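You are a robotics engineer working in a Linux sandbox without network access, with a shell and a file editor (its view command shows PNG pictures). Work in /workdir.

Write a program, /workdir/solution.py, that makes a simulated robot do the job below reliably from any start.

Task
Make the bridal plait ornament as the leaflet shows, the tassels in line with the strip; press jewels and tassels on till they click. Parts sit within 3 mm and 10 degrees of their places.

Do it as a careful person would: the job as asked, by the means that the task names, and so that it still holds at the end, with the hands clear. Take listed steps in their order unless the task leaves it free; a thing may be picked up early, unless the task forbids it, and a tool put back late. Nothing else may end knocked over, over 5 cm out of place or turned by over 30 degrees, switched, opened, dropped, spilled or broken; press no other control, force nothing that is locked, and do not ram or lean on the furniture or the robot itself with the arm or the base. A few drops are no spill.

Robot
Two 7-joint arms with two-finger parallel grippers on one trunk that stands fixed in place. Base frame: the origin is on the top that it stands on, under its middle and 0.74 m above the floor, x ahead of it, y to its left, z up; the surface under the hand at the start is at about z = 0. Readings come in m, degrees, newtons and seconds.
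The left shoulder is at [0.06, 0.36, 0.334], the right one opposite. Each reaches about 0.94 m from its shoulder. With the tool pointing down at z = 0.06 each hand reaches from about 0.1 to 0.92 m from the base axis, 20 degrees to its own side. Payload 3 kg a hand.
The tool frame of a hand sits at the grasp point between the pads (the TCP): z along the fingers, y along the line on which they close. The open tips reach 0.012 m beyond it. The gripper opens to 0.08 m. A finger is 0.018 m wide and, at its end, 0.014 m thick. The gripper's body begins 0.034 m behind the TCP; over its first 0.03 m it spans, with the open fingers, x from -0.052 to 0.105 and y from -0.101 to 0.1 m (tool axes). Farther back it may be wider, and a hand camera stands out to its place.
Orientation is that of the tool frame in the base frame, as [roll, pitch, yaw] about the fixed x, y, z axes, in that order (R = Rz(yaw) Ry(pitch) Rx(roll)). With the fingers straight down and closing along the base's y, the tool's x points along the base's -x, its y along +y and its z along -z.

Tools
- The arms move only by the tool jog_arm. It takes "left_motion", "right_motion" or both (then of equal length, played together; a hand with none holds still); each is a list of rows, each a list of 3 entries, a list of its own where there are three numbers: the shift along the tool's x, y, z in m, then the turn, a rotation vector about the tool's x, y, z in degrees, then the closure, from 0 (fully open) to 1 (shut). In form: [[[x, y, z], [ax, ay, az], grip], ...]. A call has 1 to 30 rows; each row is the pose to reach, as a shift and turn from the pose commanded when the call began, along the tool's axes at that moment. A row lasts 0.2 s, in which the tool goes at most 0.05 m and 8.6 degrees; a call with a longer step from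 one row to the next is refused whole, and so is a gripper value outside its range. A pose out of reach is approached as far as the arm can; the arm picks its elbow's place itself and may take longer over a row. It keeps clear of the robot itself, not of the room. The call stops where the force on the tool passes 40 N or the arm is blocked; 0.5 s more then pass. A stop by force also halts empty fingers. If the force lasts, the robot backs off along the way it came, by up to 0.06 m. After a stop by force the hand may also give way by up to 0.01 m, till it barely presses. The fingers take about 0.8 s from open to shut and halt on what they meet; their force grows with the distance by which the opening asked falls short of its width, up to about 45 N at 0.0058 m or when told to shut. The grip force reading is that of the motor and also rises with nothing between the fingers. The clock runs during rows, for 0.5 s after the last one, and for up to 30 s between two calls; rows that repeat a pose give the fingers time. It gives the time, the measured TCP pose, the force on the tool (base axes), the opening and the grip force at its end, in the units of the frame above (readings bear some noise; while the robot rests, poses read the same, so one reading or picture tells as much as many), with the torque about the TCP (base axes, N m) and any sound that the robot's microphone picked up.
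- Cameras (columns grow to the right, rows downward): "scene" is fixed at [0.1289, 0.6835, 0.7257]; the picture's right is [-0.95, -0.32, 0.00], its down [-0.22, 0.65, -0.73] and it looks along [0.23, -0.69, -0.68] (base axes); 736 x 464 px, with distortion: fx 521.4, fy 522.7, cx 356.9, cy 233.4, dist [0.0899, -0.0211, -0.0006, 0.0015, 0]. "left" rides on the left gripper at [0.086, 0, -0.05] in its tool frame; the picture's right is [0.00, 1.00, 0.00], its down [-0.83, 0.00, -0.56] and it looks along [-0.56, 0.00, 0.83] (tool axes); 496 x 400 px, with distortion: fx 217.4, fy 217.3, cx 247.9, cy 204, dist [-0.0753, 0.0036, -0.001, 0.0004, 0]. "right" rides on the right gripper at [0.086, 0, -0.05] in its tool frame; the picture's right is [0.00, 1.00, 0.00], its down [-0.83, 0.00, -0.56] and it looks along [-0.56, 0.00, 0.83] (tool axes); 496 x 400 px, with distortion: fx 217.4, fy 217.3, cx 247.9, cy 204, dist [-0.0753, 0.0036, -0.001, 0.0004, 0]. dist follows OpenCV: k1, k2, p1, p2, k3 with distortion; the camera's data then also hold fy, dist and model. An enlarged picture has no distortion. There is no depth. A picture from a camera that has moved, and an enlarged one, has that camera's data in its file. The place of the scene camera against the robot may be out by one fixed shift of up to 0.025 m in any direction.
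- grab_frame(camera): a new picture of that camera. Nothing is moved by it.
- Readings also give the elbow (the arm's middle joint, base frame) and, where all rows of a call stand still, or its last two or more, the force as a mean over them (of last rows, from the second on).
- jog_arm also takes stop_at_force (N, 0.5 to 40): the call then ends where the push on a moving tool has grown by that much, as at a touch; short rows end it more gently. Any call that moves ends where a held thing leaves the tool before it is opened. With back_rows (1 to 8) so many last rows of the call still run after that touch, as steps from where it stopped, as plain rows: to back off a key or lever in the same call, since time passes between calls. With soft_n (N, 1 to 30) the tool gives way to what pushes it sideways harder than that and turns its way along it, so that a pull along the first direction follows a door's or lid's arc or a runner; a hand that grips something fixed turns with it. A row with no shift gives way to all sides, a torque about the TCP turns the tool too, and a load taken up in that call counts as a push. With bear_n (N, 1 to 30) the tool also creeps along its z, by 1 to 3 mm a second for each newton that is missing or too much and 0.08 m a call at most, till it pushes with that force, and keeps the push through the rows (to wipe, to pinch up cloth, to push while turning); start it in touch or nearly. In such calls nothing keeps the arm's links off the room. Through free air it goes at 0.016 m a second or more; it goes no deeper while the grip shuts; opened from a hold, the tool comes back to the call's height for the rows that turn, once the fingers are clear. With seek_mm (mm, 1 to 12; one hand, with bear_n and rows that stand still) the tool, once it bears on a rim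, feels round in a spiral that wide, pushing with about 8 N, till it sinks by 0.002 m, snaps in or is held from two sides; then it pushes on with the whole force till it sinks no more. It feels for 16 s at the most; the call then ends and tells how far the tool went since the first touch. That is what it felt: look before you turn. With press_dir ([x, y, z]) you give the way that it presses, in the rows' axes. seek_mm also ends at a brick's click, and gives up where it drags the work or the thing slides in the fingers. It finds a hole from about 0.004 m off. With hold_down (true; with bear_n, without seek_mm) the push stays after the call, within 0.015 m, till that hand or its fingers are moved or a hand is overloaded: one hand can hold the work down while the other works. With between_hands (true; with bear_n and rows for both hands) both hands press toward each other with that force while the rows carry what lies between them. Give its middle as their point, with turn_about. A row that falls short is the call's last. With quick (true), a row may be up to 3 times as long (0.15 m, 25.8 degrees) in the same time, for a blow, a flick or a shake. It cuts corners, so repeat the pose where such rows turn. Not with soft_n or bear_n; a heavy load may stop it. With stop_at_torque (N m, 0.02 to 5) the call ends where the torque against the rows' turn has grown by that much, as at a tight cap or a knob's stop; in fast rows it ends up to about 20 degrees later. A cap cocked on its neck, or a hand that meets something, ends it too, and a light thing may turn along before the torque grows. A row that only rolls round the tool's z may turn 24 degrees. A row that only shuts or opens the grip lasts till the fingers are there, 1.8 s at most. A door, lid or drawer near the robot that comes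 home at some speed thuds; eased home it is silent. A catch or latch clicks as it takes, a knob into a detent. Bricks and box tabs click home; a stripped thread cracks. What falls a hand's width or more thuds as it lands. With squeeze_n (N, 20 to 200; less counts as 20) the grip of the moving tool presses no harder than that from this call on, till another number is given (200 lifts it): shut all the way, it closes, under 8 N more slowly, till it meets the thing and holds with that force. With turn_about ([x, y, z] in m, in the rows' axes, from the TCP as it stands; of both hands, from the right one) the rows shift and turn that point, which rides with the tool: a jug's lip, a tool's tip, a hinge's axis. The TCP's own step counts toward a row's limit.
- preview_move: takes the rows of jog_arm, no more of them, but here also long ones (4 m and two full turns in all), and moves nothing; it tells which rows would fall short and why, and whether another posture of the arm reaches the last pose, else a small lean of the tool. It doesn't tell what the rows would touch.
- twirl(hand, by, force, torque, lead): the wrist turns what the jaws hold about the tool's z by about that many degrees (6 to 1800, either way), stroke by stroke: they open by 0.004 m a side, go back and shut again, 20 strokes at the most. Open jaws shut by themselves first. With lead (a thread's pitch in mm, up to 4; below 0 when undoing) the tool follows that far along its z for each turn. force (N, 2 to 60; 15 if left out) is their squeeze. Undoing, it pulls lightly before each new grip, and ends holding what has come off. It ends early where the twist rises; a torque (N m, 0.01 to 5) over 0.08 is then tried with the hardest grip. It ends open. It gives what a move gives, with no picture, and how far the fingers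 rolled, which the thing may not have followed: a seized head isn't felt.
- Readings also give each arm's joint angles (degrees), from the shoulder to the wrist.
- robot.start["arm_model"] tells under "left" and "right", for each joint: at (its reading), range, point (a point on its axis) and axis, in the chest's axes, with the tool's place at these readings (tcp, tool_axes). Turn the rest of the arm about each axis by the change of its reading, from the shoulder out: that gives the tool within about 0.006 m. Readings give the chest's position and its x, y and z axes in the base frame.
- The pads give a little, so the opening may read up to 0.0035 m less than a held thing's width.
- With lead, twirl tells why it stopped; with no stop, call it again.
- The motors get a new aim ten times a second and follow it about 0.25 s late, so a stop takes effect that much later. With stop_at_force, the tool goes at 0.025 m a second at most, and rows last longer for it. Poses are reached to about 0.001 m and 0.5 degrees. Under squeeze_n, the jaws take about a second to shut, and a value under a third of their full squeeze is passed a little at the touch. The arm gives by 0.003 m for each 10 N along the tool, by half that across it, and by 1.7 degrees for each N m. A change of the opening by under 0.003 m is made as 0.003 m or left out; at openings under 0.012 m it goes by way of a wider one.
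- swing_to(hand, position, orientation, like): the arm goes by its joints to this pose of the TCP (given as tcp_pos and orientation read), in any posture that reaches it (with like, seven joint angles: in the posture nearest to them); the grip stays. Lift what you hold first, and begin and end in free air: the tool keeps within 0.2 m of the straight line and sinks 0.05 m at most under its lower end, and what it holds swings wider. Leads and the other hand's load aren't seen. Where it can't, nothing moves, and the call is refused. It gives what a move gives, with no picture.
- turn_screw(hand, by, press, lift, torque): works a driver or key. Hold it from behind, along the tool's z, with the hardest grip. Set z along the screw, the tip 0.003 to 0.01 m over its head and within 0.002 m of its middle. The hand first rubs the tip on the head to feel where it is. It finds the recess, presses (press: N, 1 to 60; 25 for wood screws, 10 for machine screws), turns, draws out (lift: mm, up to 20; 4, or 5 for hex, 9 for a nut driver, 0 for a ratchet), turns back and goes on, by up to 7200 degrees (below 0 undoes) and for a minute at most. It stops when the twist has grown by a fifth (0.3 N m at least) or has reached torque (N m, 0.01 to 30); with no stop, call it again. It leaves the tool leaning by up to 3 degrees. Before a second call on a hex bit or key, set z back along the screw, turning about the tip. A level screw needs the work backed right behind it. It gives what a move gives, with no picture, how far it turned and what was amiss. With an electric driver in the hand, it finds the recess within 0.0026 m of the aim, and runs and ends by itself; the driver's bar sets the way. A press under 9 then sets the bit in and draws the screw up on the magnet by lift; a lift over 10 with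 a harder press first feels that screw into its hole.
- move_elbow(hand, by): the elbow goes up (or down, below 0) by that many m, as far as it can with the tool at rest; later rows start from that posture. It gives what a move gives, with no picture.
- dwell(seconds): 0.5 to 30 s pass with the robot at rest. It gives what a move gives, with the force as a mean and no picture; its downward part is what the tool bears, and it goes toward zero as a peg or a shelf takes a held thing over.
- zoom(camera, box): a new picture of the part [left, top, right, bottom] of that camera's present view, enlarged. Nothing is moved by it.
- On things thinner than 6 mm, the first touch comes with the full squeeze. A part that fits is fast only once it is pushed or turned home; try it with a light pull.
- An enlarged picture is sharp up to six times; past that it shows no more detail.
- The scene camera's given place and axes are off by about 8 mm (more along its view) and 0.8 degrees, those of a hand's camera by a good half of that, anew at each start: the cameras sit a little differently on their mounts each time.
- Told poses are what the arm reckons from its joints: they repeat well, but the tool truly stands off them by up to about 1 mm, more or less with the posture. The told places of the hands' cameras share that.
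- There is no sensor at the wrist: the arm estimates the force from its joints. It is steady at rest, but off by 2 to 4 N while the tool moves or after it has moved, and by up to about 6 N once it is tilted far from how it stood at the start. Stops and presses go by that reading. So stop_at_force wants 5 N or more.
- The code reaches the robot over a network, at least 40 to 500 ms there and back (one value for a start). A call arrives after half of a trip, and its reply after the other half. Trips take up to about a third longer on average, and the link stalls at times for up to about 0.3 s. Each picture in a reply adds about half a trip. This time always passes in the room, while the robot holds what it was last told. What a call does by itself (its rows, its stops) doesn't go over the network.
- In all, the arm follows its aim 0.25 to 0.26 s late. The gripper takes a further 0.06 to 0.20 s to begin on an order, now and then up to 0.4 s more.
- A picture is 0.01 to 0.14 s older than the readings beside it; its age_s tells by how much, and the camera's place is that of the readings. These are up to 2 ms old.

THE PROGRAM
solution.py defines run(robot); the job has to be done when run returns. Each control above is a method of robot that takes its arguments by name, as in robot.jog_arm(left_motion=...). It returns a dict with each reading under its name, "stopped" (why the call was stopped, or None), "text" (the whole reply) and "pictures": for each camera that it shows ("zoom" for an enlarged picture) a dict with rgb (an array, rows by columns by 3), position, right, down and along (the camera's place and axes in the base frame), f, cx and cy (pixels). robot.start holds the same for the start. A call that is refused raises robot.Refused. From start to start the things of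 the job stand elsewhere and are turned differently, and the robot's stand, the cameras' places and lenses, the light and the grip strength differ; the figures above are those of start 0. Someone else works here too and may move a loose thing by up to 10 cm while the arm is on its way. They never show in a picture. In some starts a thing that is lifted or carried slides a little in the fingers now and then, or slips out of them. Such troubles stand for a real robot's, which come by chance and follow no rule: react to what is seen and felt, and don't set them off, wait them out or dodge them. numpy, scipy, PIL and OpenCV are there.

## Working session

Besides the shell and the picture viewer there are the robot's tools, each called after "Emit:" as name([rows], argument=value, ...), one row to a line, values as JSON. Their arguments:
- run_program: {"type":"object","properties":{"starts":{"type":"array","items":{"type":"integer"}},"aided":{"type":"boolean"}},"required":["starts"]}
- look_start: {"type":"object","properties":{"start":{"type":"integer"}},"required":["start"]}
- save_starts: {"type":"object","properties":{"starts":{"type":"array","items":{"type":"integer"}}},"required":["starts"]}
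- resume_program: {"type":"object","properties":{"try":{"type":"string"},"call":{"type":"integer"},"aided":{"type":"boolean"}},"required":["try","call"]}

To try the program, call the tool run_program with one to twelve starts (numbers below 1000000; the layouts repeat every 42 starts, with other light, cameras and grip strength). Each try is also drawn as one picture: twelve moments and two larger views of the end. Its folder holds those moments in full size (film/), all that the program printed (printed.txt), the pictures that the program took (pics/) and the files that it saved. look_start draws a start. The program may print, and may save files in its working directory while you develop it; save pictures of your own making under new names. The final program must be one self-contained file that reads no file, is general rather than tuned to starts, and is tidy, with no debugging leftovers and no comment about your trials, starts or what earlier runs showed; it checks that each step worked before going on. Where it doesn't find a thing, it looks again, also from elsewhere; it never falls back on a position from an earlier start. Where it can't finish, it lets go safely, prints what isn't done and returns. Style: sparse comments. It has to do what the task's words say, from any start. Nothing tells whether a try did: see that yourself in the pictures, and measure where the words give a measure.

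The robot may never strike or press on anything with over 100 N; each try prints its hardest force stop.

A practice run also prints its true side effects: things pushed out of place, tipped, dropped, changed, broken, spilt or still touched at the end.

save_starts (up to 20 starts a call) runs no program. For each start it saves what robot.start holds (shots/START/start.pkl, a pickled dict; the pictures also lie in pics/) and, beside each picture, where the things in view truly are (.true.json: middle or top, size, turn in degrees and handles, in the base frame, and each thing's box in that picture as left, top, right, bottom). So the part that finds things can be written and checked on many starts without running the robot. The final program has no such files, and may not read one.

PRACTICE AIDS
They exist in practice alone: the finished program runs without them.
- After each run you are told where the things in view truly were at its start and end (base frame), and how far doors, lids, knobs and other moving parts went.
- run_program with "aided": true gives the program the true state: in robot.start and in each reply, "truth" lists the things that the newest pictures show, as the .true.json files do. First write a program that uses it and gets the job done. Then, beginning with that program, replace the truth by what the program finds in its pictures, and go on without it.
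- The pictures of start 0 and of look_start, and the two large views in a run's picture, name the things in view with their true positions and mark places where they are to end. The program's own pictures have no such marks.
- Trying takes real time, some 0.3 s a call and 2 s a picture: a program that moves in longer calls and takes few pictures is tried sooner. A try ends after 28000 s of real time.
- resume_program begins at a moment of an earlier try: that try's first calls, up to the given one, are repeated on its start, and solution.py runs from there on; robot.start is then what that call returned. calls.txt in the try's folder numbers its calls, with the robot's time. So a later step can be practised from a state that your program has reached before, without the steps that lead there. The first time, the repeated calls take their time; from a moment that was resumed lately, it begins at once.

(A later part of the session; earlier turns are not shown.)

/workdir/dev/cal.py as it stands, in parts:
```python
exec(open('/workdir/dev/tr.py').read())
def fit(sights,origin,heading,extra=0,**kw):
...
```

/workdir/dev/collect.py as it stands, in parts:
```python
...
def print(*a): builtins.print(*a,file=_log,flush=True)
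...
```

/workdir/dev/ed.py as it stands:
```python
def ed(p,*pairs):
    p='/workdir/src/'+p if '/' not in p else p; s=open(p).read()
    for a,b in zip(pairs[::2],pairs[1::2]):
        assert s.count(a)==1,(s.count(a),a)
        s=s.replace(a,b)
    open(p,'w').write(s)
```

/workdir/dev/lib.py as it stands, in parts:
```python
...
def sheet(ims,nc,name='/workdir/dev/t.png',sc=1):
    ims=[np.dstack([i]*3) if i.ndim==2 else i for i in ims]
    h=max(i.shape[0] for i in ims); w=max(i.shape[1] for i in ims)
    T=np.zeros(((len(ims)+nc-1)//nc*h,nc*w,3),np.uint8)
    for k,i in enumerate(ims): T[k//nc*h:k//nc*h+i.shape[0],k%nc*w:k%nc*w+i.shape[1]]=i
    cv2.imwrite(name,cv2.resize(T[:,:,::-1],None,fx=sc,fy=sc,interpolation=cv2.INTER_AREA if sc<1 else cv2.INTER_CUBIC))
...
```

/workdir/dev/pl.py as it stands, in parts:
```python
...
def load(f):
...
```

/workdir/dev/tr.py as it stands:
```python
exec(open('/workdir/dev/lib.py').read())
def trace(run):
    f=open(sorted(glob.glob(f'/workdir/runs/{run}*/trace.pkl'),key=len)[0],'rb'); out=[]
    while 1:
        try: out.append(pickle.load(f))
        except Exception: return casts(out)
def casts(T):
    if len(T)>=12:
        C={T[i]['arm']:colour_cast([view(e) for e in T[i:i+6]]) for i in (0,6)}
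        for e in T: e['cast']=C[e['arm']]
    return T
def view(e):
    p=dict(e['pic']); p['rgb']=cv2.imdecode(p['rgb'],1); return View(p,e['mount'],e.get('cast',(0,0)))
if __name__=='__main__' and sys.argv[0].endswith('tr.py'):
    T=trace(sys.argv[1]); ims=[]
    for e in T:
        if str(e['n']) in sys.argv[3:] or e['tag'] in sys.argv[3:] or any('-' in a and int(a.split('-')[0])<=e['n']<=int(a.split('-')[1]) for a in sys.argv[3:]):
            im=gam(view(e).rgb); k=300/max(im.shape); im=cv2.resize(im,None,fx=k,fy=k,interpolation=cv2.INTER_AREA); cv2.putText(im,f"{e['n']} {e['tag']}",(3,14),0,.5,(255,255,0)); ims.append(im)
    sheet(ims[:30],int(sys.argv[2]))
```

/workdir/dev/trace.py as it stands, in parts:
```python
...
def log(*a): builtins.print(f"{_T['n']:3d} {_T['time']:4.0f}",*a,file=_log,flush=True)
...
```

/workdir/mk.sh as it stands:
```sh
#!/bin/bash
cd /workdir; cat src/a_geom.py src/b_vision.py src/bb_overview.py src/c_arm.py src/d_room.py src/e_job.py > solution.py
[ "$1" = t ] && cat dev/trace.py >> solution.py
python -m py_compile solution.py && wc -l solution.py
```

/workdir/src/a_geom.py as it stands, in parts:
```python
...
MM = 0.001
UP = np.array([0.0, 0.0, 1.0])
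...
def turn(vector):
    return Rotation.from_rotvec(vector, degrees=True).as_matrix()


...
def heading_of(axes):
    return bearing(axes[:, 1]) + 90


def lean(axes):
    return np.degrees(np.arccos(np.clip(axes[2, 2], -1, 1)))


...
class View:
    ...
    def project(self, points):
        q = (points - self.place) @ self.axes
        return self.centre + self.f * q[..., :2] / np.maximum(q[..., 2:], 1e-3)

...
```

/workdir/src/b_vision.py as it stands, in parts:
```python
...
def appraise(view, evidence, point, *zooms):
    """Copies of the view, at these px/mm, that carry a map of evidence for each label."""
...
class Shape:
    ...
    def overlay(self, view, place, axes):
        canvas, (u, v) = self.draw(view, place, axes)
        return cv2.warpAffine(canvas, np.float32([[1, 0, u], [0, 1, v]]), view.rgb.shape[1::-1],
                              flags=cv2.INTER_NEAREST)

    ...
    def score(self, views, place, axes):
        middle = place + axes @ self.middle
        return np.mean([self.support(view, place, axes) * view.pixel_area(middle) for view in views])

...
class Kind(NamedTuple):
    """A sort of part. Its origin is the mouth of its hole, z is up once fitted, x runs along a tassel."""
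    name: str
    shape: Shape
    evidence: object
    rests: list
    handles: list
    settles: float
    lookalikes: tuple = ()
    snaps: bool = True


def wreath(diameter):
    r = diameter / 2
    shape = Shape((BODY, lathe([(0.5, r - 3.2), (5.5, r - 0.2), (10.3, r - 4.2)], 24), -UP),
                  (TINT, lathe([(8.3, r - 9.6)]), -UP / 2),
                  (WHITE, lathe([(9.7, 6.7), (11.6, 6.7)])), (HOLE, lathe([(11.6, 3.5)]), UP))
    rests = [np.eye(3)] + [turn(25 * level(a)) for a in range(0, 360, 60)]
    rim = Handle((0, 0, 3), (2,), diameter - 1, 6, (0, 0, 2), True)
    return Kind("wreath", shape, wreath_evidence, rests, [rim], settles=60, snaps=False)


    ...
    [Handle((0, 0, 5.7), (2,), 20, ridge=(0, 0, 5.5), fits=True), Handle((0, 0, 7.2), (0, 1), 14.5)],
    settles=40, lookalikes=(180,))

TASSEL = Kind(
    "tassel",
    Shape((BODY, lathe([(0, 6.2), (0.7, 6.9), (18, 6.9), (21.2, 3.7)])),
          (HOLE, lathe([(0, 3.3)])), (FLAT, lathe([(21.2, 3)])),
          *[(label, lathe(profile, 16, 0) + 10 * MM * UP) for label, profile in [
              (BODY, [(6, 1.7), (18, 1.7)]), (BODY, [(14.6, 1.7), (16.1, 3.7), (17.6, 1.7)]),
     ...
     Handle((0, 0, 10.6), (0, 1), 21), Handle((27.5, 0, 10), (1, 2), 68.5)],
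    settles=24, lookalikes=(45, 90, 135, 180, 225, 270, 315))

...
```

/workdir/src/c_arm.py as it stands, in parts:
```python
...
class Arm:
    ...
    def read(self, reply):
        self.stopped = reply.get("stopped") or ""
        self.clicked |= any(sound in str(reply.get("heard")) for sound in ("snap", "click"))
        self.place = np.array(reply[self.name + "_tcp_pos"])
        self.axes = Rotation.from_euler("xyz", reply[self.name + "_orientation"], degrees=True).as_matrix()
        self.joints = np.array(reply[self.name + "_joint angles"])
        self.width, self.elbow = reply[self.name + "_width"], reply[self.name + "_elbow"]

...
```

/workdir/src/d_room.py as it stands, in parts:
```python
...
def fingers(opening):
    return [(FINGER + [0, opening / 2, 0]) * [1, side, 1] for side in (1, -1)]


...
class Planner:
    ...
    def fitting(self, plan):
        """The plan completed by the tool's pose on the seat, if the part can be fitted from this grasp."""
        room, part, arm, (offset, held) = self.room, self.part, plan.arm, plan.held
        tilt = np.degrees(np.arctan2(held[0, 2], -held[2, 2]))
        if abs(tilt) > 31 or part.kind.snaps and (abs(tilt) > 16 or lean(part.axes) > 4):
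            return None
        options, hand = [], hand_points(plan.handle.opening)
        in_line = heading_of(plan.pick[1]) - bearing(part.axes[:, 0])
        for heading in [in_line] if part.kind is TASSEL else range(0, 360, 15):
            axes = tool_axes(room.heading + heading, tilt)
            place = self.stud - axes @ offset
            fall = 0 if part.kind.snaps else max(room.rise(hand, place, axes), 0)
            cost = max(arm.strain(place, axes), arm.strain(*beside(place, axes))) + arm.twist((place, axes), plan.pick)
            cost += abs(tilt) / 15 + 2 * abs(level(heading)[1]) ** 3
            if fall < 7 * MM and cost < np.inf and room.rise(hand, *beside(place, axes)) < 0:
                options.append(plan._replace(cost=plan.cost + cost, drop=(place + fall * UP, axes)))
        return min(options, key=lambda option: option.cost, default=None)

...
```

Emit:
run_program(starts=[2043,2049,2050,2051,2052,2053], aided=true)

```text
start 2043: the program ran to its end; ended at 756 s after 508 calls; force stops 0; side effects: none; picture: runs/053_start2043/film.png
truly, at the start (base frame, m): large bud wreath middle [0.448, -0.113, 0.028], turned -90.0 degrees; large bud wreath middle [0.448, 0.142, 0.028], turned -59.0 degrees; medium bud wreath middle [0.448, -0.283, 0.028], turned -28.0 degrees; medium bud wreath middle [0.448, 0.057, 0.028], turned 3.0 degrees; small bud wreath middle [0.448, -0.198, 0.028], turned 34.0 degrees; small bud wreath middle [0.448, -0.028, 0.028], turned 65.0 degrees; jewel middle [0.429, -0.359, 0.019], turned -140.0 degrees; jewel middle [0.376, 0.11, 0.019], turned -77.0 degrees; jewel middle [0.176, -0.415, 0.007], turned 140.0 degrees; jewel middle [0.178, -0.184, 0.007], turned -63.0 degrees;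 jewel middle [0.246, -0.074, 0.019], turned 15.0 degrees; jewel middle [0.256, -0.214, 0.019], turned -152.0 degrees; tassel middle [0.253, 0.189, 0.022], turned -23.0 degrees; tassel middle [0.323, 0.152, 0.022], turned -100.0 degrees; tassel middle [0.171, 0.103, 0.01], turned -103.0 degrees; plait ornament leaflet middle [0.621, -0.13, 0.133], turned -87.0 degrees
truly, at the end (base frame, m): large bud wreath middle [0.353, -0.345, 0.025], turned 165.0 degrees; large bud wreath middle [0.353, -0.281, 0.025], turned -107.0 degrees; medium bud wreath middle [0.353, -0.222, 0.025], turned -57.0 degrees; medium bud wreath middle [0.352, -0.167, 0.025], turned -27.0 degrees; small bud wreath middle [0.353, -0.117, 0.025], turned 64.0 degrees; small bud wreath middle [0.353, -0.07, 0.025], turned 109.0 degrees; jewel middle [0.353, -0.222, 0.038], turned -140.0 degrees; jewel middle [0.353, -0.281, 0.038], turned -108.0 degrees; jewel middle [0.353, -0.345, 0.038], turned -71.0 degrees; jewel middle [0.353, -0.167, 0.038], turned -32.0 degrees; jewel middle [0.353, -0.116, 0.038], turned 30.0 degrees; jewel middle [0.353, -0.07, 0.038], turned -47.0 degrees; tassel middle [0.379, -0.001, 0.031], turned -89.0 degrees; tassel middle [0.353, 0.029, 0.031], turned -90.0 degrees; tassel middle [0.327, -0.001, 0.031], turned -90.0 degrees
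The ornament is complete.

start 2049: the program ran to its end; ended at 862 s after 601 calls; force stops 0; side effects: none; picture: runs/053_start2049/film.png
truly, at the start (base frame, m): large bud wreath middle [0.448, 0.087, 0.028], turned -90.0 degrees; large bud wreath middle [0.448, 0.342, 0.028], turned -59.0 degrees; medium bud wreath middle [0.448, -0.083, 0.028], turned -28.0 degrees; medium bud wreath middle [0.448, 0.257, 0.028], turned 3.0 degrees; small bud wreath middle [0.448, 0.002, 0.028], turned 34.0 degrees; small bud wreath middle [0.448, 0.172, 0.028], turned 65.0 degrees; jewel middle [0.172, 0.143, 0.007], turned -49.0 degrees; jewel middle [0.259, -0.098, 0.019], turned 148.0 degrees; jewel middle [0.228, 0.026, 0.019], turned -115.0 degrees; jewel middle [0.208, 0.13, 0.01], turned 93.0 degrees; jewel middle [0.191, -0.08, 0.007], turned -152.0 degrees; tassel middle [0.19, 0.233, 0.01], turned 51.0 degrees; tassel middle [0.267, 0.148, 0.022], turned 81.0 degrees; tassel middle [0.185, 0.397, 0.01], turned -119.0 degrees; plait ornament leaflet middle [0.615, 0.055, 0.133], turned -91.0 degrees; silk kerchief middle [0.362, 0.559, 0.026], its own corners [[0.254, 0.54, 0.064], [0.275, 0.655, 0.0], [0.502, 0.521, 0.001], [0.413, 0.435, 0.036]], 27% lying open
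truly, at the end (base frame, m): large bud wreath middle [0.351, -0.15, 0.025], turned -136.0 degrees; large bud wreath middle [0.352, -0.086, 0.025], turned -120.0 degrees; medium bud wreath middle [0.352, -0.026, 0.025], turned 17.0 degrees; medium bud wreath middle [0.353, 0.029, 0.025], turned -13.0 degrees; small bud wreath middle [0.353, 0.08, 0.025], turned 79.0 degrees; small bud wreath middle [0.353, 0.126, 0.025], turned 109.0 degrees; jewel middle [0.352, -0.026, 0.038], turned -79.0 degrees; jewel middle [0.353, 0.125, 0.038], turned 162.0 degrees; jewel middle [0.353, 0.079, 0.038], turned -101.0 degrees; jewel middle [0.352, -0.086, 0.038], turned 124.0 degrees; jewel middle [0.351, -0.15, 0.038], turned -72.0 degrees; jewel middle [0.352, 0.029, 0.038], turned -123.0 degrees; tassel middle [0.327, 0.195, 0.031], turned -90.0 degrees; tassel middle [0.353, 0.225, 0.031], turned -90.0 degrees; tassel middle [0.38, 0.195, 0.031], turned -92.0 degrees
The ornament is complete.

start 2050: the program ran to its end; ended at 1035 s after 574 calls; force stops 0; side effects: none; picture: runs/053_start2050/film.png
truly, at the start (base frame, m): large bud wreath middle [0.448, -0.013, 0.028], turned -90.0 degrees; large bud wreath middle [0.448, 0.242, 0.028], turned -59.0 degrees; medium bud wreath middle [0.448, -0.183, 0.028], turned -28.0 degrees; medium bud wreath middle [0.448, 0.157, 0.028], turned 3.0 degrees; small bud wreath middle [0.448, -0.098, 0.028], turned 34.0 degrees; small bud wreath middle [0.448, 0.072, 0.028], turned 65.0 degrees; jewel middle [0.317, 0.142, 0.019], turned 162.0 degrees; jewel middle [0.257, -0.311, 0.019], turned -92.0 degrees; jewel middle [0.173, -0.282, 0.007], turned -159.0 degrees; jewel middle [0.246,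 0.027, 0.019], turned 98.0 degrees; jewel middle [0.203, -0.13, 0.01], turned -97.0 degrees; jewel middle [0.176, -0.065, 0.007], turned 90.0 degrees; tassel middle [0.19, 0.22, 0.01], turned 70.0 degrees; tassel middle [0.206, 0.11, 0.01], turned -80.0 degrees; tassel middle [0.174, 0.054, 0.01], turned -100.0 degrees; plait ornament leaflet middle [0.615, -0.023, 0.133], turned -88.0 degrees
truly, at the end (base frame, m): large bud wreath middle [0.352, -0.247, 0.025], turned -148.0 degrees; large bud wreath middle [0.352, -0.184, 0.025], turned -101.0 degrees; medium bud wreath middle [0.351, -0.124, 0.025], turned 2.0 degrees; medium bud wreath middle [0.351, -0.069, 0.025], turned 48.0 degrees; small bud wreath middle [0.35, -0.018, 0.025], turned 80.0 degrees; small bud wreath middle [0.349, 0.028, 0.025], turned 110.0 degrees; jewel middle [0.35, -0.018, 0.038], turned 147.0 degrees; jewel middle [0.351, -0.183, 0.038], turned -76.0 degrees; jewel middle [0.351, -0.124, 0.038], turned -133.0 degrees; jewel middle [0.35, 0.028, 0.038], turned 114.0 degrees; jewel middle [0.352, -0.247, 0.038], turned 125.0 degrees; jewel middle [0.35, -0.069, 0.038], turned 106.0 degrees; tassel middle [0.376, 0.097, 0.031], turned -91.0 degrees; tassel middle [0.349, 0.127, 0.031], turned -90.0 degrees; tassel middle [0.323, 0.097, 0.031], turned -90.0 degrees
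The ornament is complete.

start 2051: the program ran to its end; ended at 644 s after 493 calls; force stops 0; side effects: none; picture: runs/053_start2051/film.png
truly, at the start (base frame, m): large bud wreath middle [0.448, -0.013, 0.028], turned -90.0 degrees; large bud wreath middle [0.448, 0.242, 0.028], turned -59.0 degrees; medium bud wreath middle [0.448, -0.183, 0.028], turned -28.0 degrees; medium bud wreath middle [0.448, 0.157, 0.028], turned 3.0 degrees; small bud wreath middle [0.448, -0.098, 0.028], turned 34.0 degrees; small bud wreath middle [0.448, 0.072, 0.028], turned 65.0 degrees; jewel middle [0.21, -0.114, 0.007], turned 173.0 degrees; jewel middle [0.244, -0.258, 0.019], turned 136.0 degrees; jewel middle [0.289, -0.256, 0.019], turned 161.0 degrees; jewel middle [0.185, -0.052, 0.007], turned 17.0 degrees; jewel middle [0.198, 0.012, 0.007], turned -93.0 degrees; jewel middle [0.267, -0.218, 0.019], turned -172.0 degrees; tassel middle [0.345, 0.172, 0.022], turned -2.0 degrees; tassel middle [0.24, 0.289, 0.022], turned -92.0 degrees; tassel middle [0.185, 0.212, 0.01], turned 12.0 degrees; plait ornament leaflet middle [0.618, -0.042, 0.133], turned -88.0 degrees
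truly, at the end (base frame, m): large bud wreath middle [0.354, -0.247, 0.025], turned -149.0 degrees; large bud wreath middle [0.354, -0.183, 0.025], turned -103.0 degrees; medium bud wreath middle [0.354, -0.123, 0.025], turned 2.0 degrees; medium bud wreath middle [0.354, -0.068, 0.025], turned -12.0 degrees; small bud wreath middle [0.354, -0.018, 0.025], turned 64.0 degrees; small bud wreath middle [0.354, 0.029, 0.025], turned 110.0 degrees; jewel middle [0.353, -0.123, 0.038], turned -123.0 degrees; jewel middle [0.353, -0.068, 0.038], turned 151.0 degrees; jewel middle [0.353, -0.246, 0.038], turned 178.0 degrees; jewel middle [0.353, -0.182, 0.038], turned -148.0 degrees; jewel middle [0.353, -0.017, 0.038], turned -33.0 degrees; jewel middle [0.353, 0.029, 0.038], turned -158.0 degrees; tassel middle [0.352, 0.128, 0.031], turned -89.0 degrees; tassel middle [0.381, 0.098, 0.031], turned -94.0 degrees; tassel middle [0.328, 0.098, 0.031], turned -91.0 degrees
The ornament is complete.

start 2052: the program ran to its end; ended at 871 s after 600 calls; force stops 0; side effects: none; picture: runs/053_start2052/film.png
truly, at the start (base frame, m): large bud wreath middle [0.448, 0.087, 0.028], turned -90.0 degrees; large bud wreath middle [0.448, 0.342, 0.028], turned -59.0 degrees; medium bud wreath middle [0.448, -0.083, 0.028], turned -28.0 degrees; medium bud wreath middle [0.448, 0.257, 0.028], turned 3.0 degrees; small bud wreath middle [0.448, 0.002, 0.028], turned 34.0 degrees; small bud wreath middle [0.448, 0.172, 0.028], turned 65.0 degrees; jewel middle [0.231, 0.068, 0.019], turned 122.0 degrees; jewel middle [0.194, 0.321, 0.007], turned -92.0 degrees; jewel middle [0.241, -0.213, 0.019], turned 14.0 degrees; jewel middle [0.19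, -0.231, 0.007], turned 85.0 degrees; jewel middle [0.175, -0.186, 0.007], turned -171.0 degrees; jewel middle [0.205, 0.004, 0.01], turned 99.0 degrees; tassel middle [0.229, 0.336, 0.022], turned 87.0 degrees; tassel middle [0.308, 0.342, 0.022], turned -115.0 degrees; tassel middle [0.318, 0.248, 0.022], turned 21.0 degrees; plait ornament leaflet middle [0.628, 0.09, 0.133], turned -92.0 degrees
truly, at the end (base frame, m): large bud wreath middle [0.352, -0.15, 0.025], turned -120.0 degrees; large bud wreath middle [0.353, -0.086, 0.025], turned -120.0 degrees; medium bud wreath middle [0.353, -0.027, 0.025], turned 1.0 degrees; medium bud wreath middle [0.353, 0.029, 0.025], turned 18.0 degrees; small bud wreath middle [0.353, 0.079, 0.025], turned 64.0 degrees; small bud wreath middle [0.352, 0.125, 0.025], turned 50.0 degrees; jewel middle [0.353, 0.079, 0.038], turned 125.0 degrees; jewel middle [0.353, -0.086, 0.038], turned -136.0 degrees; jewel middle [0.353, -0.026, 0.038], turned 29.0 degrees; jewel middle [0.353, 0.125, 0.038], turned 130.0 degrees; jewel middle [0.353, -0.15, 0.038], turned -156.0 degrees; jewel middle [0.353, 0.029, 0.038], turned -142.0 degrees; tassel middle [0.379, 0.195, 0.031], turned -91.0 degrees; tassel middle [0.324, 0.195, 0.031], turned -85.0 degrees; tassel middle [0.353, 0.225, 0.031], turned -91.0 degrees
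The ornament is complete.

start 2053: the program ran to its end; ended at 788 s after 601 calls; force stops 0; side effects: none; picture: runs/053_start2053/film.png
truly, at the start (base frame, m): large bud wreath middle [0.448, -0.013, 0.028], turned -90.0 degrees; large bud wreath middle [0.448, 0.242, 0.028], turned -59.0 degrees; medium bud wreath middle [0.448, -0.183, 0.028], turned -28.0 degrees; medium bud wreath middle [0.448, 0.157, 0.028], turned 3.0 degrees; small bud wreath middle [0.448, -0.098, 0.028], turned 34.0 degrees; small bud wreath middle [0.448, 0.072, 0.028], turned 65.0 degrees; jewel middle [0.243, -0.294, 0.019], turned 139.0 degrees; jewel middle [0.276, -0.185, 0.019], turned 136.0 degrees; jewel middle [0.383, -0.329, 0.019], turned 164.0 degrees; jewel middle [0.19, -0.073, 0.007], turned -131.0 degrees; jewel middle [0.261, 0.046, 0.019], turned 46.0 degrees; jewel middle [0.181, -0.167, 0.007], turned 6.0 degrees; tassel middle [0.186, 0.273, 0.01], turned 77.0 degrees; tassel middle [0.161, 0.189, 0.01], turned 175.0 degrees; tassel middle [0.263, -0.106, 0.022], turned 73.0 degrees; plait ornament leaflet middle [0.609, -0.057, 0.133], turned -93.0 degrees
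truly, at the end (base frame, m): large bud wreath middle [0.355, -0.249, 0.025], turned -149.0 degrees; large bud wreath middle [0.354, -0.185, 0.025], turned -104.0 degrees; medium bud wreath middle [0.354, -0.125, 0.025], turned 33.0 degrees; medium bud wreath middle [0.354, -0.071, 0.025], turned -12.0 degrees; small bud wreath middle [0.354, -0.02, 0.025], turned 79.0 degrees; small bud wreath middle [0.354, 0.026, 0.025], turned 109.0 degrees; jewel middle [0.354, -0.126, 0.038], turned 169.0 degrees; jewel middle [0.354, -0.071, 0.038], turned 178.0 degrees; jewel middle [0.354, -0.249, 0.038], turned 149.0 degrees; jewel middle [0.353, 0.026, 0.038], turned -100.0 degrees; jewel middle [0.353, -0.02, 0.038], turned 62.0 degrees; jewel middle [0.354, -0.185, 0.038], turned 107.0 degrees; tassel middle [0.379, 0.096, 0.031], turned -89.0 degrees; tassel middle [0.353, 0.125, 0.031], turned -91.0 degrees; tassel middle [0.327, 0.095, 0.031], turned -90.0 degrees
The ornament is complete.
```

```bash
cd /workdir; python dev/sum.py 053 400; grep " loc l" runs/053_start2043/log.txt | cut -c1-140 | head -8; grep -A14 "== tassel" runs/053_start2052/log.txt | grep -v " loc " | cut -c1-150 | tail -36
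```

```text
##### 053_start2043 508  756 END 17 real 654 cpu 48 MB 520 []
  red jewel 4 | 316:LOC[-0.2, 2.4, -0.2] 0/0; stops=4
  red jewel 6 | 378:relay(w20 t52>52)
  tassel 2 | 452:Lost the jewel is not where it was
##### 053_start2049 601  862 END 20 real 718 cpu 63 MB 520 []
  green jewel 5 | 360:relay(w20 t-15>52)
  tassel 2 | 468:relay(w20 t-15>-15)
  tassel 3 | 521:relay(w68.5 t-30>-33); 546:LOC[-0.4, -0.3, 1.1] 134/108; 550:relay(w68.5 t52>-33)
##### 053_start2050 574 1035 END 26 real 819 cpu 53 MB 521 []
  red jewel 4 | 342:relay(w20 t-25>-25)
  red jewel 6 | 403:relay(w20 t-15>52)
  tassel 1 | 451:LOC[-0.3, -0.1, -0.4] 97/72; 452:relay(w68.5 t-25>52); 471:relay(w68.5 t58>-33)
  tassel 3 | 536:relay(w20 t0>0)
##### 053_start2051 493  644 END 13 real 584 cpu 48 MB 520 []
  green jewel 5 | 347:relay(w20 t-33>52); 363:relay(w20 t-15>52)
##### 053_start2052 600  870 END 21 real 720 cpu 56 MB 521 []
  pink wreath 3 | 159:LOC[-0.1, 1.5, -3.1] 0/0
  white wreath 4 | 182:LOC[0.7, 1.5, -3.1] 0/0
  red jewel 2 | 292:Lost the jewel is not where it was
  green jewel 3 | 342:relay(w20 t0>52)
  green jewel 5 | 414:Lost the jewel is not where it was; 428:LOC[-2.3, 0.2, -0.2] 0/0; 451:slide[-2.4, 0.3, 0.8]t0
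  tassel 2 | 533:slide[1.3, 2.8, 1.0]t3
  tassel 3 | 554:relay(w68.5 t-15>-15)
##### 053_start2053 601  788 END 26 real 701 cpu 70 MB 521 []
  green jewel 5 | 353:relay(w20 t-33>52); 370:relay(w20 t-15>52)
  tassel 1 | 439:relay(w20 t0>0)
  tassel 2 | 476:Lost the tassel is not where it was; 489:relay(w13.5 t15>15)
  tassel 3 | 535:relay(w68.5 t-15>-33); 550:LOC[0.2, -0.4, 2.3] 118/108; 557:relay(w68.5 t-33>52)
153  197   loc l pink [447.2  56.8  22. ] lean 0 yaw -15 | true-est [ 0.8  0.2 -0. ] tilt 0 yaw 3.0
170  223   loc l pink [ 350.5 -169.8   19. ] lean 0 yaw 0 | true-est [ 1.5 -0.2 -0. ] tilt 0 yaw -27.0
175  228   loc l white [ 446.1 -283.3   22. ] lean 0 yaw -1 | true-est [ 1.9  0.3 -0. ] tilt 0 yaw -28.0
178  232   loc l white [ 446.6 -283.6   22. ] lean 0 yaw 5 | true-est [ 1.4  0.6 -0. ] tilt 0 yaw -28.0
194  254   loc l white [ 351.4 -225.5   19. ] lean 0 yaw -5 | true-est [ 0.6 -0.5 -0. ] tilt 0 yaw -57.0
199  262   loc l orange [446.4 142.6  22. ] lean 0 yaw 1 | true-est [ 1.6 -0.6 -0. ] tilt 0 yaw -59.0
202  266   loc l orange [446.3 142.6  22. ] lean 0 yaw 1 | true-est [ 1.7 -0.6 -0. ] tilt 0 yaw -59.0
222  298   loc l orange [ 351.3 -284.4   19. ] lean 0 yaw -30 | true-est [ 0.7 -0.6 -0. ] tilt 0 yaw -106.0
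483  679 == tassel 1  (real 556 cpu 43)
500  704   take 1.1 w13.5 a0 s0 [344.8 257.4  28. ] h21 t0 -> FIT [353.3 198.7  36.5] h270 t0
504  714     width 12.9 held [-0.2 -0.  15.9] pitch -0.0 yaw -180 j[  47.   45.   20.   95.  -21.   44. -124.]
508  719     pin origin [352.9  10.4]
510  722     slide(tool) [ 0.  -0.2  1.5] tilt 1/0 yaw -91.0
511  722     straight h270.1 | true-est [ 0.2 -0.  -1.5] tilt 1 yaw -91.0
512  726     stop the force on the tool changed by as much as was asked; the c [353.2 198.7  38.1] [2.2, -2.3, 1.4]
513  726     straight h270.1 | true-est [-0.3  0.6 -0.8] tilt 1 yaw -91.0
514  731     heard snap
514  731     stop the force on the tool changed by as much as was asked; the c [353.5 198.8  34.2] [0.9, -1.4, 1.8]
514  731     release [353.5 198.8  34.2] h270 t-0 j[ 63.  40.  -0. 108.   1.  32. -28.]
516  734 == tassel 2  (real 602 cpu 45)
524  743   take 5.0 w13.5 a0 s0 [296.4 316.   38.7] h245 t-15 -> FIT [327.  166.6  47.2] h270 t-15
528  752     width 12.2 held [ 4.8 -0.  26.2] pitch -15.2 yaw 180 j[76. 44. -6. 99.  5. 22.  3.]
531  754     pin origin [352.8   9. ]
533  757     slide(tool) [1.3 2.8 1. ] tilt 3/0 yaw -86.0
535  758     straight h263.8 | true-est [-6.5 -0.9 -0.7] tilt 3 yaw -86.0
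536  762     stop the force on the tool changed by as much as was asked; the c [326.8 165.1  47.7] [2.5, 0.6, 0.4]
537  762     straight h263.9 | true-est [-3.9  0.2  0.2] tilt 0 yaw -89.0
538  767     heard snap
538  767     stop the force on the tool changed by as much as was asked; the c [326.5 165.5  45.7] [2.1, 1.8, -0.8]
538  767     release [326.5 165.5  45.7] h264 t-16 j[ 53.  33.  10. 127.   5.   6. -29.]
540  770 == tassel 3  (real 638 cpu 48)
554  795   take 10.6 w68.5 a0 s0 [232.  336.1  28.8] h357 t-15 -> RELAY [151.6  49.1  17.3] h330 t-15
558  804     width 68.0 held [  2.7 -27.5  16.6] pitch -15.1 yaw 90 j[  57.   53.   22.   80.   -4.   53. -104.]
561  810     release [151.4  48.4  18.8] h330 t-15 j[  42.   27.   31.  151.   20.    3. -100.]
579  832   take 1.3 w13.5 a0 s0 [163.5  74.7  16. ] h60 t0 -> FIT [378.9 166.9  36.5] h270 t0
583  841     width 12.9 held [ 0.7  0.  16. ] pitch -0.0 yaw -180 j[  52.   16.   21.  147.  -18.   19. -151.]
588  848     pin origin [353.3   9. ]
590  851     slide(tool) [-0.6  0.1  0.4] tilt 1/0 yaw -90.0
591  851     straight h270.0 | true-est [-0.1  0.6 -0.4] tilt 1 yaw -90.0
592  855     stop the force on the tool changed by as much as was asked; the c [379.7 167.8  37.9] [1.1, -1.4, 1.8]
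593  855     straight h270.0 | true-est [-0.7  0.3 -0.5] tilt 1 yaw -90.0
```

```bash
cd /workdir && ls runs/053_start2052/film | head -40; cat > dev/yaws.py <<'E'
exec(open('/workdir/dev/tr.py').read())
import re
def raw(f):
    f=open(f,'rb')
    while 1:
        try: e=pickle.load(f)
        except Exception: return
        yield e['n'],e['truth']
for run in sys.argv[1:]:
  for f in sorted(glob.glob(f'/workdir/runs/{run}*/log.txt')):
    txt=open(f).read(); T=None
    for b in txt.split('== tassel')[1:]:
        L=b.split('\n'); fits=[i for i,l in enumerate(L) if 'FIT' in l]
        if not fits or 'snap' not in b: continue
        L=L[fits[-1]:]; m=re.search(r'FIT \[(.*?)\] h(\d+) t(\S+)',L[0]); p=np.array(m[1].split(),float)/1000
        n=[int(l.split()[0]) for l in L if 'snap' in l][0]; T=T or list(raw(f.replace('log.txt','trace.pkl')))
        fin=[t['yaw'] for k,tt in T if k>n for t in tt if 'tassel' in t['name'] and abs(t['centre'][0]-p[0])<.008 and abs(t['centre'][1]-p[1]-.028)<.015 and t['centre'][2]>.029]
        st=[(re.search(r'h(\S+)',l)[1],l.split('yaw ')[-1][:4]) for l in L if 'straight' in l and 'yaw' in l]
        if fin: print(f.split('/')[3],'t'+m[3],'h'+m[2],'z%.1f'%(p[2]*1000),fin[0],st)
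E
python dev/yaws.py 04[6-9] 05 > dev/yaws.txt; wc -l dev/yaws.txt; awk '{k=$2; d=$5+90; n[k]++; s[k]+=d*d} END{for(k in n) print k,n[k],sqrt(s[k]/n[k])}' dev/yaws.txt; awk '$5>-88.5||$5<-91.5||$2!="t0"' dev/yaws.txt | grep -v "t-0.*-9[01].0 \[\|t-0.*-89.0 \["
```

```text
00_0s.png
01_38s.png
02_71s.png
03_105s.png
04_151s.png
05_211s.png
06_297s.png
07_411s.png
08_566s.png
09_663s.png
10_778s.png
11_871s.png
82 dev/yaws.txt
t15 1 1
t-15 5 2.28035
t0 76 0.938924
046_start2020 t0 h270 z36.5 -92.0 [('t', '-86.')]
048_start2029 t0 h270 z36.5 -88.0 [('t', '-89.'), ('t', '-89.')]
048_start2031 t-15 h90 z36.3 -90.0 [('t', '-90.')]
048_start2032 t-15 h270 z43.9 -89.0 [('t', '-89.'), ('t', '-89.')]
050_start2031 t-15 h90 z36.3 -90.0 [('t', '-90.')]
050_start2032 t-15 h270 z39.0 -90.0 [('t', '-90.'), ('t', '-90.')]
050_start2035 t15 h270 z36.3 -89.0 [('t', '-89.'), ('t', '-89.')]
050_start2035 t0 h270 z36.5 -87.0 [('t', '-89.'), ('t', '-89.')]
052_start2044 t0 h270 z36.5 -88.0 [('t', '-89.'), ('t', '-89.')]
052_start2048 t0 h270 z36.5 -92.0 [('t', '-86.'), ('t', '-92.')]
052_start2048 t0 h270 z36.5 -92.0 [('t', '-91.'), ('t', '-91.')]
053_start2051 t0 h270 z36.5 -88.0 [('t', '-89.'), ('t', '-89.')]
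053_start2052 t-15 h270 z47.2 -85.0 [('t', '-86.'), ('t', '-89.')]
```

```bash
cd /workdir && grep -A20 "== tassel 3" runs/053_start2051/log.txt | cut -c1-170; grep -B2 -A22 "== red jewel on stud 4" runs/053_start2043/log.txt | cut -c1-170
```

```text
465  605 == tassel 3  (real 547 cpu 45)
470  610   loc r None [238.8 261.5  12. ] lean 0 yaw 87 | true-est [-0.1 -0.  -0.6] tilt 1 yaw -92.0
473  614   loc r None [238.9 261.5  12. ] lean 0 yaw 88 | true-est [-0.1 -0.  -0.6] tilt 1 yaw -92.0
473  614   take 2.1 w13.5 a0 s0 [238.7 259.7  27.8] h267 t-15 -> FIT [378.5  69.4  36.3] h270 t-15
477  622     width 13.5 held [ 3.2 -0.  15.6] pitch -15.1 yaw 180 j[ 73.  35.   1. 116.  11.  15. -23.]
480  624     pin origin [352.9 -86.8]
482  626     slide(tool) [0.  1.3 1.4] tilt 1/0 yaw -89.0
484  628     straight h265.3 | true-est [-2.8 -0.1 -1. ] tilt 1 yaw -89.0
485  631     stop the force on the tool changed by as much as was asked; the c [378.8  70.7  37.4] [0.4, -0.5, 1.6]
486  631     straight h265.4 | true-est [ 0.1 -0.2 -0.1] tilt 1 yaw -94.0
487  635     heard snap
487  635     stop the force on the tool changed by as much as was asked; the c [379.   70.4  34.6] [0.5, -1.9, 2.6]
487  635     release [379.   70.4  34.6] h265 t-15 j[ 39.  30.  15. 135.  20.   3. -54.]
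493  644 END 13 real 584 cpu 48 MB 520 []
309  432     stop the force on the tool changed by as much as was asked; the c [ 353.3 -165.4   44.8] [-0.5, 0.3, 0.9]
309  432     release [ 353.3 -165.4   44.8] h75 t-0 j[ 74.  36. -13. 114.  16.  31. -55.]
311  435 == red jewel on stud 4  (real 369 cpu 30)
316  440   loc l red [ 429.2 -361.4   12. ] lean 0 yaw 10 | true-est [-0.2  2.4 -0.2] tilt 0 yaw -140.0
317  440   take 2.7 w20 a0 s0 [ 428.7 -359.7   27.6] h105 t-15 -> FIT [ 351.9 -218.8   46.4] h105 t-15
321  450     width 19.7 held [ 1.6  0.  15.8] pitch -14.8 yaw 95 j[ 72.  62. -14.  66.  22.  40. -24.]
324  452     pin origin [ 351.1 -185.6]
326  454     slide(tool) [ 0.8 -1.4 -0.3] tilt 0/0 yaw -140.0
327  458     stop the force on the tool changed by as much as was asked; the c [ 351.2 -218.9   53.4] [0.1, -0.7, 1.1]
329  462     stop the force on the tool changed by as much as was asked; the c [ 349.9 -217.    53.5] [-1.3, -0.7, 0.8]
331  467     stop the force on the tool changed by as much as was asked; the c [ 352.5 -221.2   47.9] [1.4, -0.2, 2.4]
332  470     heard snap
332  470     stop the force on the tool changed by as much as was asked; the c [ 352.8 -221.    46.7] [2.4, -2.0, 1.8]
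332  470     release [ 352.8 -221.    46.7] h105 t-15 j[ 74.  40.  -9. 112.  30.  15. -35.]
334  474 == green jewel on stud 5  (real 412 cpu 31)
341  482   loc l green [374.6 110.8  12. ] lean 0 yaw -17 | true-est [ 1.4 -0.8 -0.2] tilt 0 yaw -77.0
345  487   loc l green [374.6 110.6  12. ] lean 0 yaw -17 | true-est [ 1.4 -0.6 -0.2] tilt 0 yaw -77.0
345  487   take 1.4 w20 a0 s0 [374.6 110.8  25.7] h105 t0 -> FIT [ 351.1 -280.9   44.5] h75 t0
349  495     width 19.8 held [-0.5 -0.  13.4] pitch -0.0 yaw 122 j[ 68.  12. -25. 155.  19.  15. -50.]
352  501     pin origin [ 351.8 -186. ]
354  503     slide(tool) [ 1.6 -1.3 -0.4] tilt 0/0 yaw -108.0
355  507     stop the force on the tool changed by as much as was asked; the c [ 352.2 -281.5   45.5] [0.8, -1.1, 2.0]
356  511     heard snap
356  511     stop the force on the tool changed by as much as was asked; the c [ 352.7 -281.    44.3] [2.1, -0.7, 1.2]
356  511     release [ 352.7 -281.    44.3] h75 t0 j[ 75.  50. -12.  87.  13.  44. -47.]
```

```bash
cd /workdir && cat > dev/st.py <<'E'
exec(open('/workdir/dev/tr.py').read())
import re,os
def cases():
    if os.path.exists('/workdir/dev/st.pkl'): return pickle.load(open('/workdir/dev/st.pkl','rb'))
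    out=[]
    for f in sorted(glob.glob('/workdir/runs/04[0-9]*/log.txt')+glob.glob('/workdir/runs/05*/log.txt')):
        L=open(f).read().split('\n'); W=[]; w=13
        for l in L:
            if ' width ' in l: w=float(l.split()[3])
            if 'straight' in l and 'yaw' in l: W.append((int(l.split()[0]),w,float(l.split('yaw ')[1])))
        if not W: continue
        T=trace(f.split('/')[3])
        for n,w,yaw in W:
            e=[e for e in T if e['n']<=n][-1]; e.update(w=w,yaw=yaw,run=f.split('/')[3])
            held=[l for l in L if ' width ' in l and int(l.split()[0])<=n][-1]; e['off']=np.array(held.split('[')[1].split(']')[0].split(),float)*MM
            out.append(e)
    pickle.dump(out,open('/workdir/dev/st.pkl','wb')); return out
C=cases()
def prep(e):
    P,A=e['tool']; socket=P+A@e['off']; full=view(e); v,=appraise(full,trinket_evidence,socket,4)
    for finger in fingers(e['w']*MM):
        outline=cv2.convexHull(np.int32(v.project(finger@A.T+P)))
        v.evidence*=cv2.fillConvexPoly(np.ones(v.index.shape,np.uint8),outline,0)[...,None]
    return full,v,socket,e['strip'][1]
if sys.argv[0].endswith('st.py'):
    ims=[]; E=[]
    for e in C:
        full,v,socket,h=prep(e)
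        a=max(range(-15,16),key=lambda a:TASSEL.shape.score([v],socket,turn((h+a)*UP))); err=h+a-180-e['yaw']; E.append(err)
        if abs(err)>1.9: print(e['run'],e['n'],round(heading_of(e['tool'][1])),round(lean(-e['tool'][1])),e['yaw'],round(err,1)); ims.append(overlay(full,TASSEL.shape,socket,turn((h+a)*UP)))
    print(len(E),np.std(E)); sheet(ims[-12:],4,sc=.8)
E
python dev/st.py
```

```text
Traceback (most recent call last):
  File "/workdir/dev/st.py", line 18, in <module>
    C=cases()
  File "/workdir/dev/st.py", line 12, in cases
    T=trace(f.split('/')[3])
  File "<string>", line 3, in trace
IndexError: list index out of range
```

View /workdir/dev/t.png

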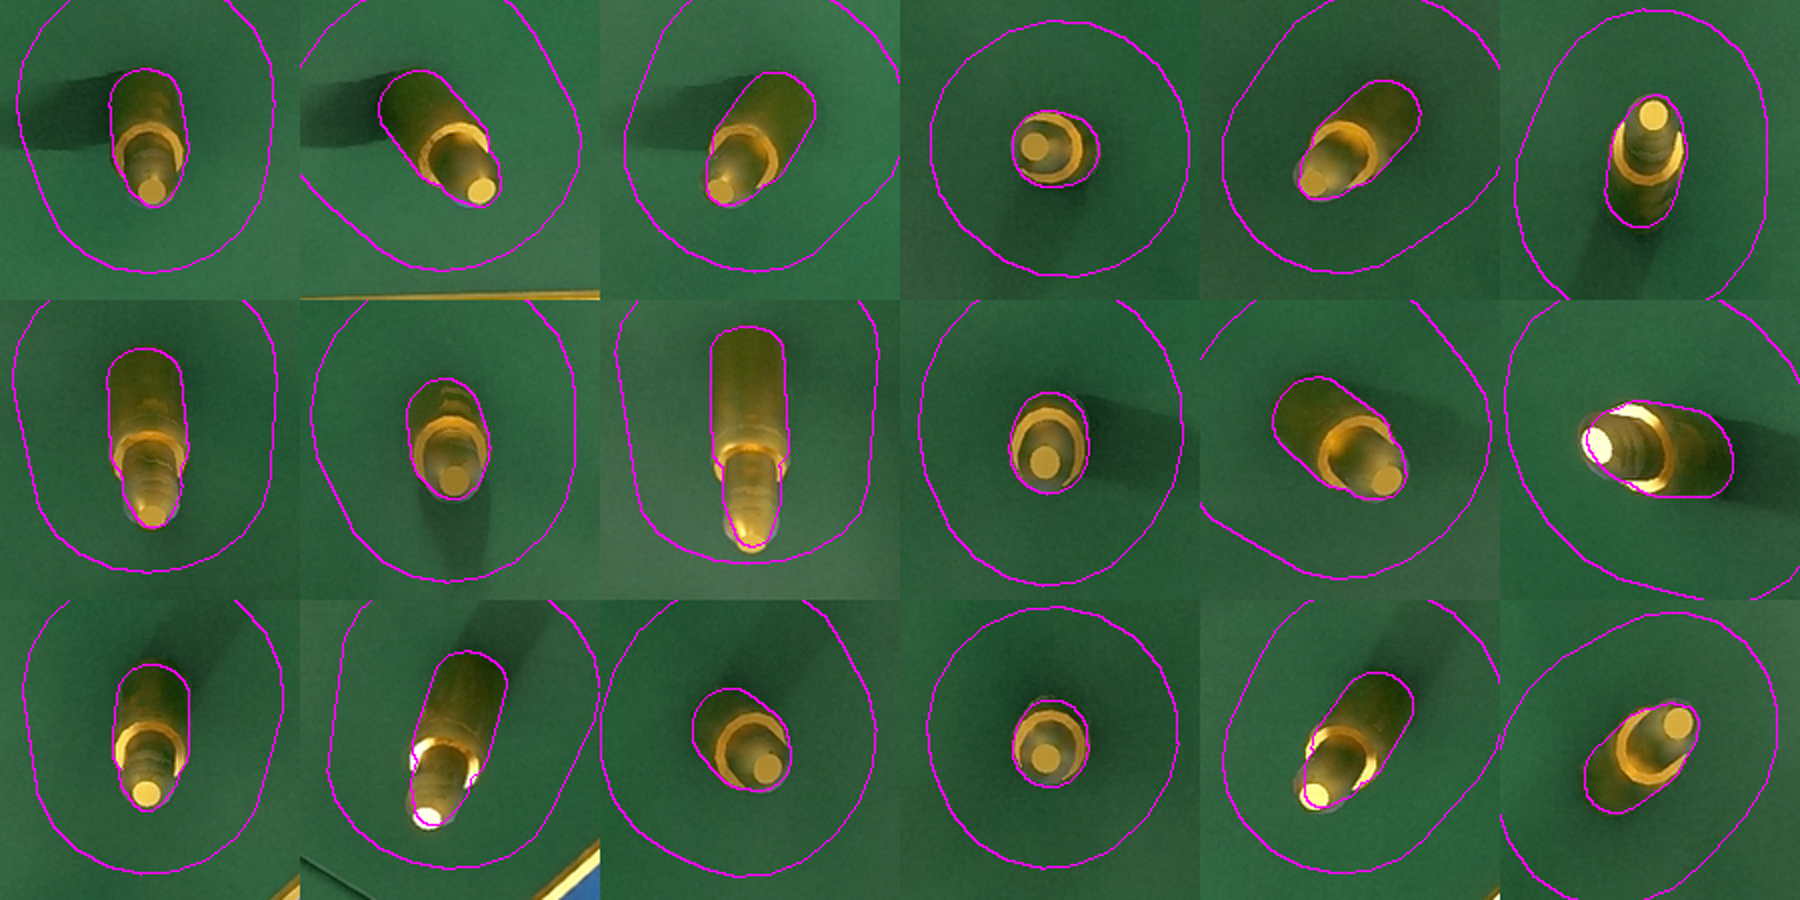

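```bash
cd /workdir && sed -i "s/        if not W: continue/        if not W or not os.path.exists(f.replace('log.txt','trace.pkl')): continue/" dev/st.py && python dev/st.py
```

```text
046_start1002 426 -85 0 -89.0 -2.1
046_start2020 418 -90 0 -86.0 2.2
053_start2051 483 270 15 -89.0 5.1
053_start2051 486 265 15 -94.0 3.1
053_start2052 534 270 15 -86.0 3.0
053_start2052 537 264 15 -89.0 -2.0
378 0.7389977603511994
```

View /workdir/dev/t.png

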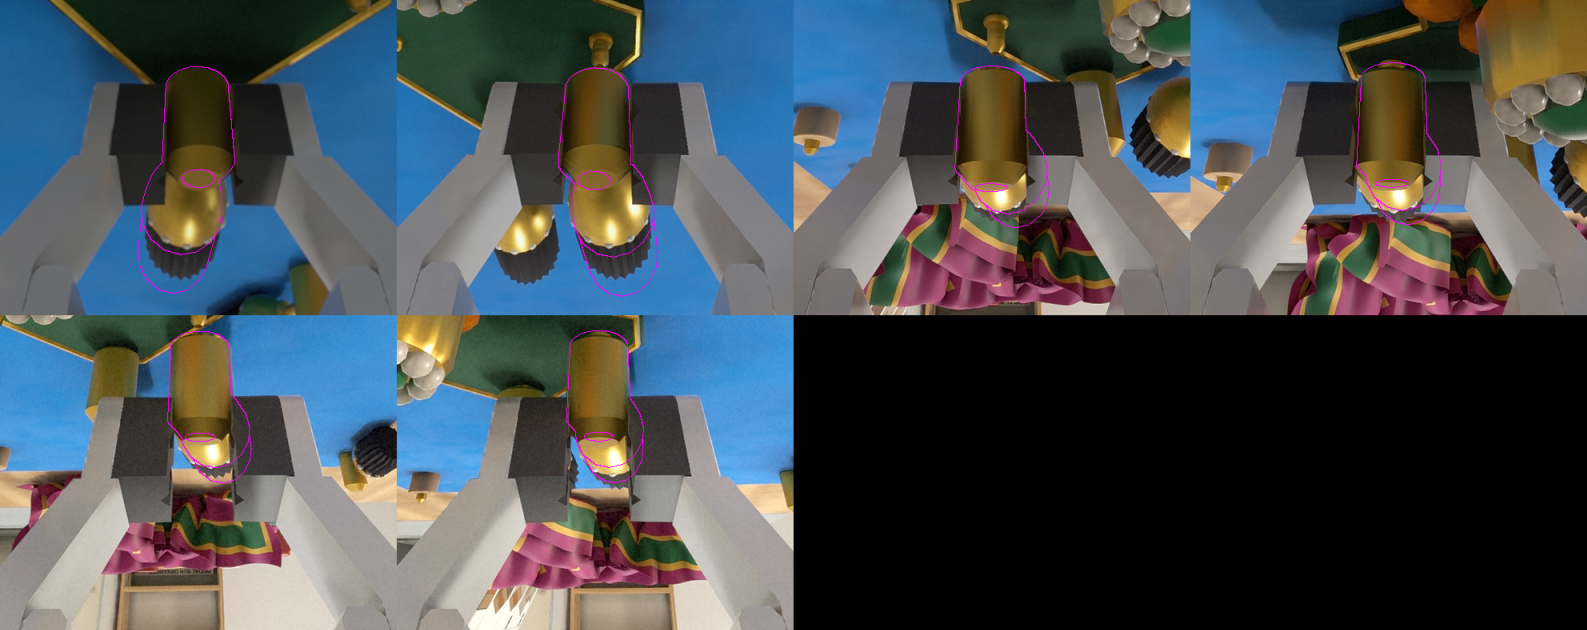

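```bash
cd /workdir && python - <<'E'
exec(open('dev/ed.py').read())
ed('b_vision.py','''    settles: float
    lookalikes''','''    settles: float
    fitting_tilt: float
    lookalikes''','[rim], settles=60, snaps=False)','[rim], settles=60, fitting_tilt=31, snaps=False)','settles=40, look','settles=40, fitting_tilt=16, look','settles=24, look','settles=24, fitting_tilt=6, look')
ed('d_room.py','if abs(tilt) > 31 or part.kind.snaps and (abs(tilt) > 16 or lean(part.axes) > 4):','if abs(tilt) > part.kind.fitting_tilt or part.kind.snaps and (lean(part.axes) > 4 or offset[2] > 23 * MM):')
E
./mk.sh t; grep -h -A1 "w20 .*FIT" runs/0[45]*/log.txt | grep " width " | sed 's/.*held \[//; s/\].*//' | awk '{print int($3)}' | sort -n | uniq -c | tail -5;  grep -h -A1 "w13.5 .*FIT" runs/0[45]*/log.txt | grep " width " | sed 's/.*held \[//; s/\].*//' | awk '{print int($3)}' | sort -n | uniq -c | tail -8
```

```text
1753 solution.py
     90 14
     33 15
      5 16
      3 17
      1 18
     98 15
     96 16
      3 17
      1 18
      1 19
      1 22
     14 25
      1 26
```

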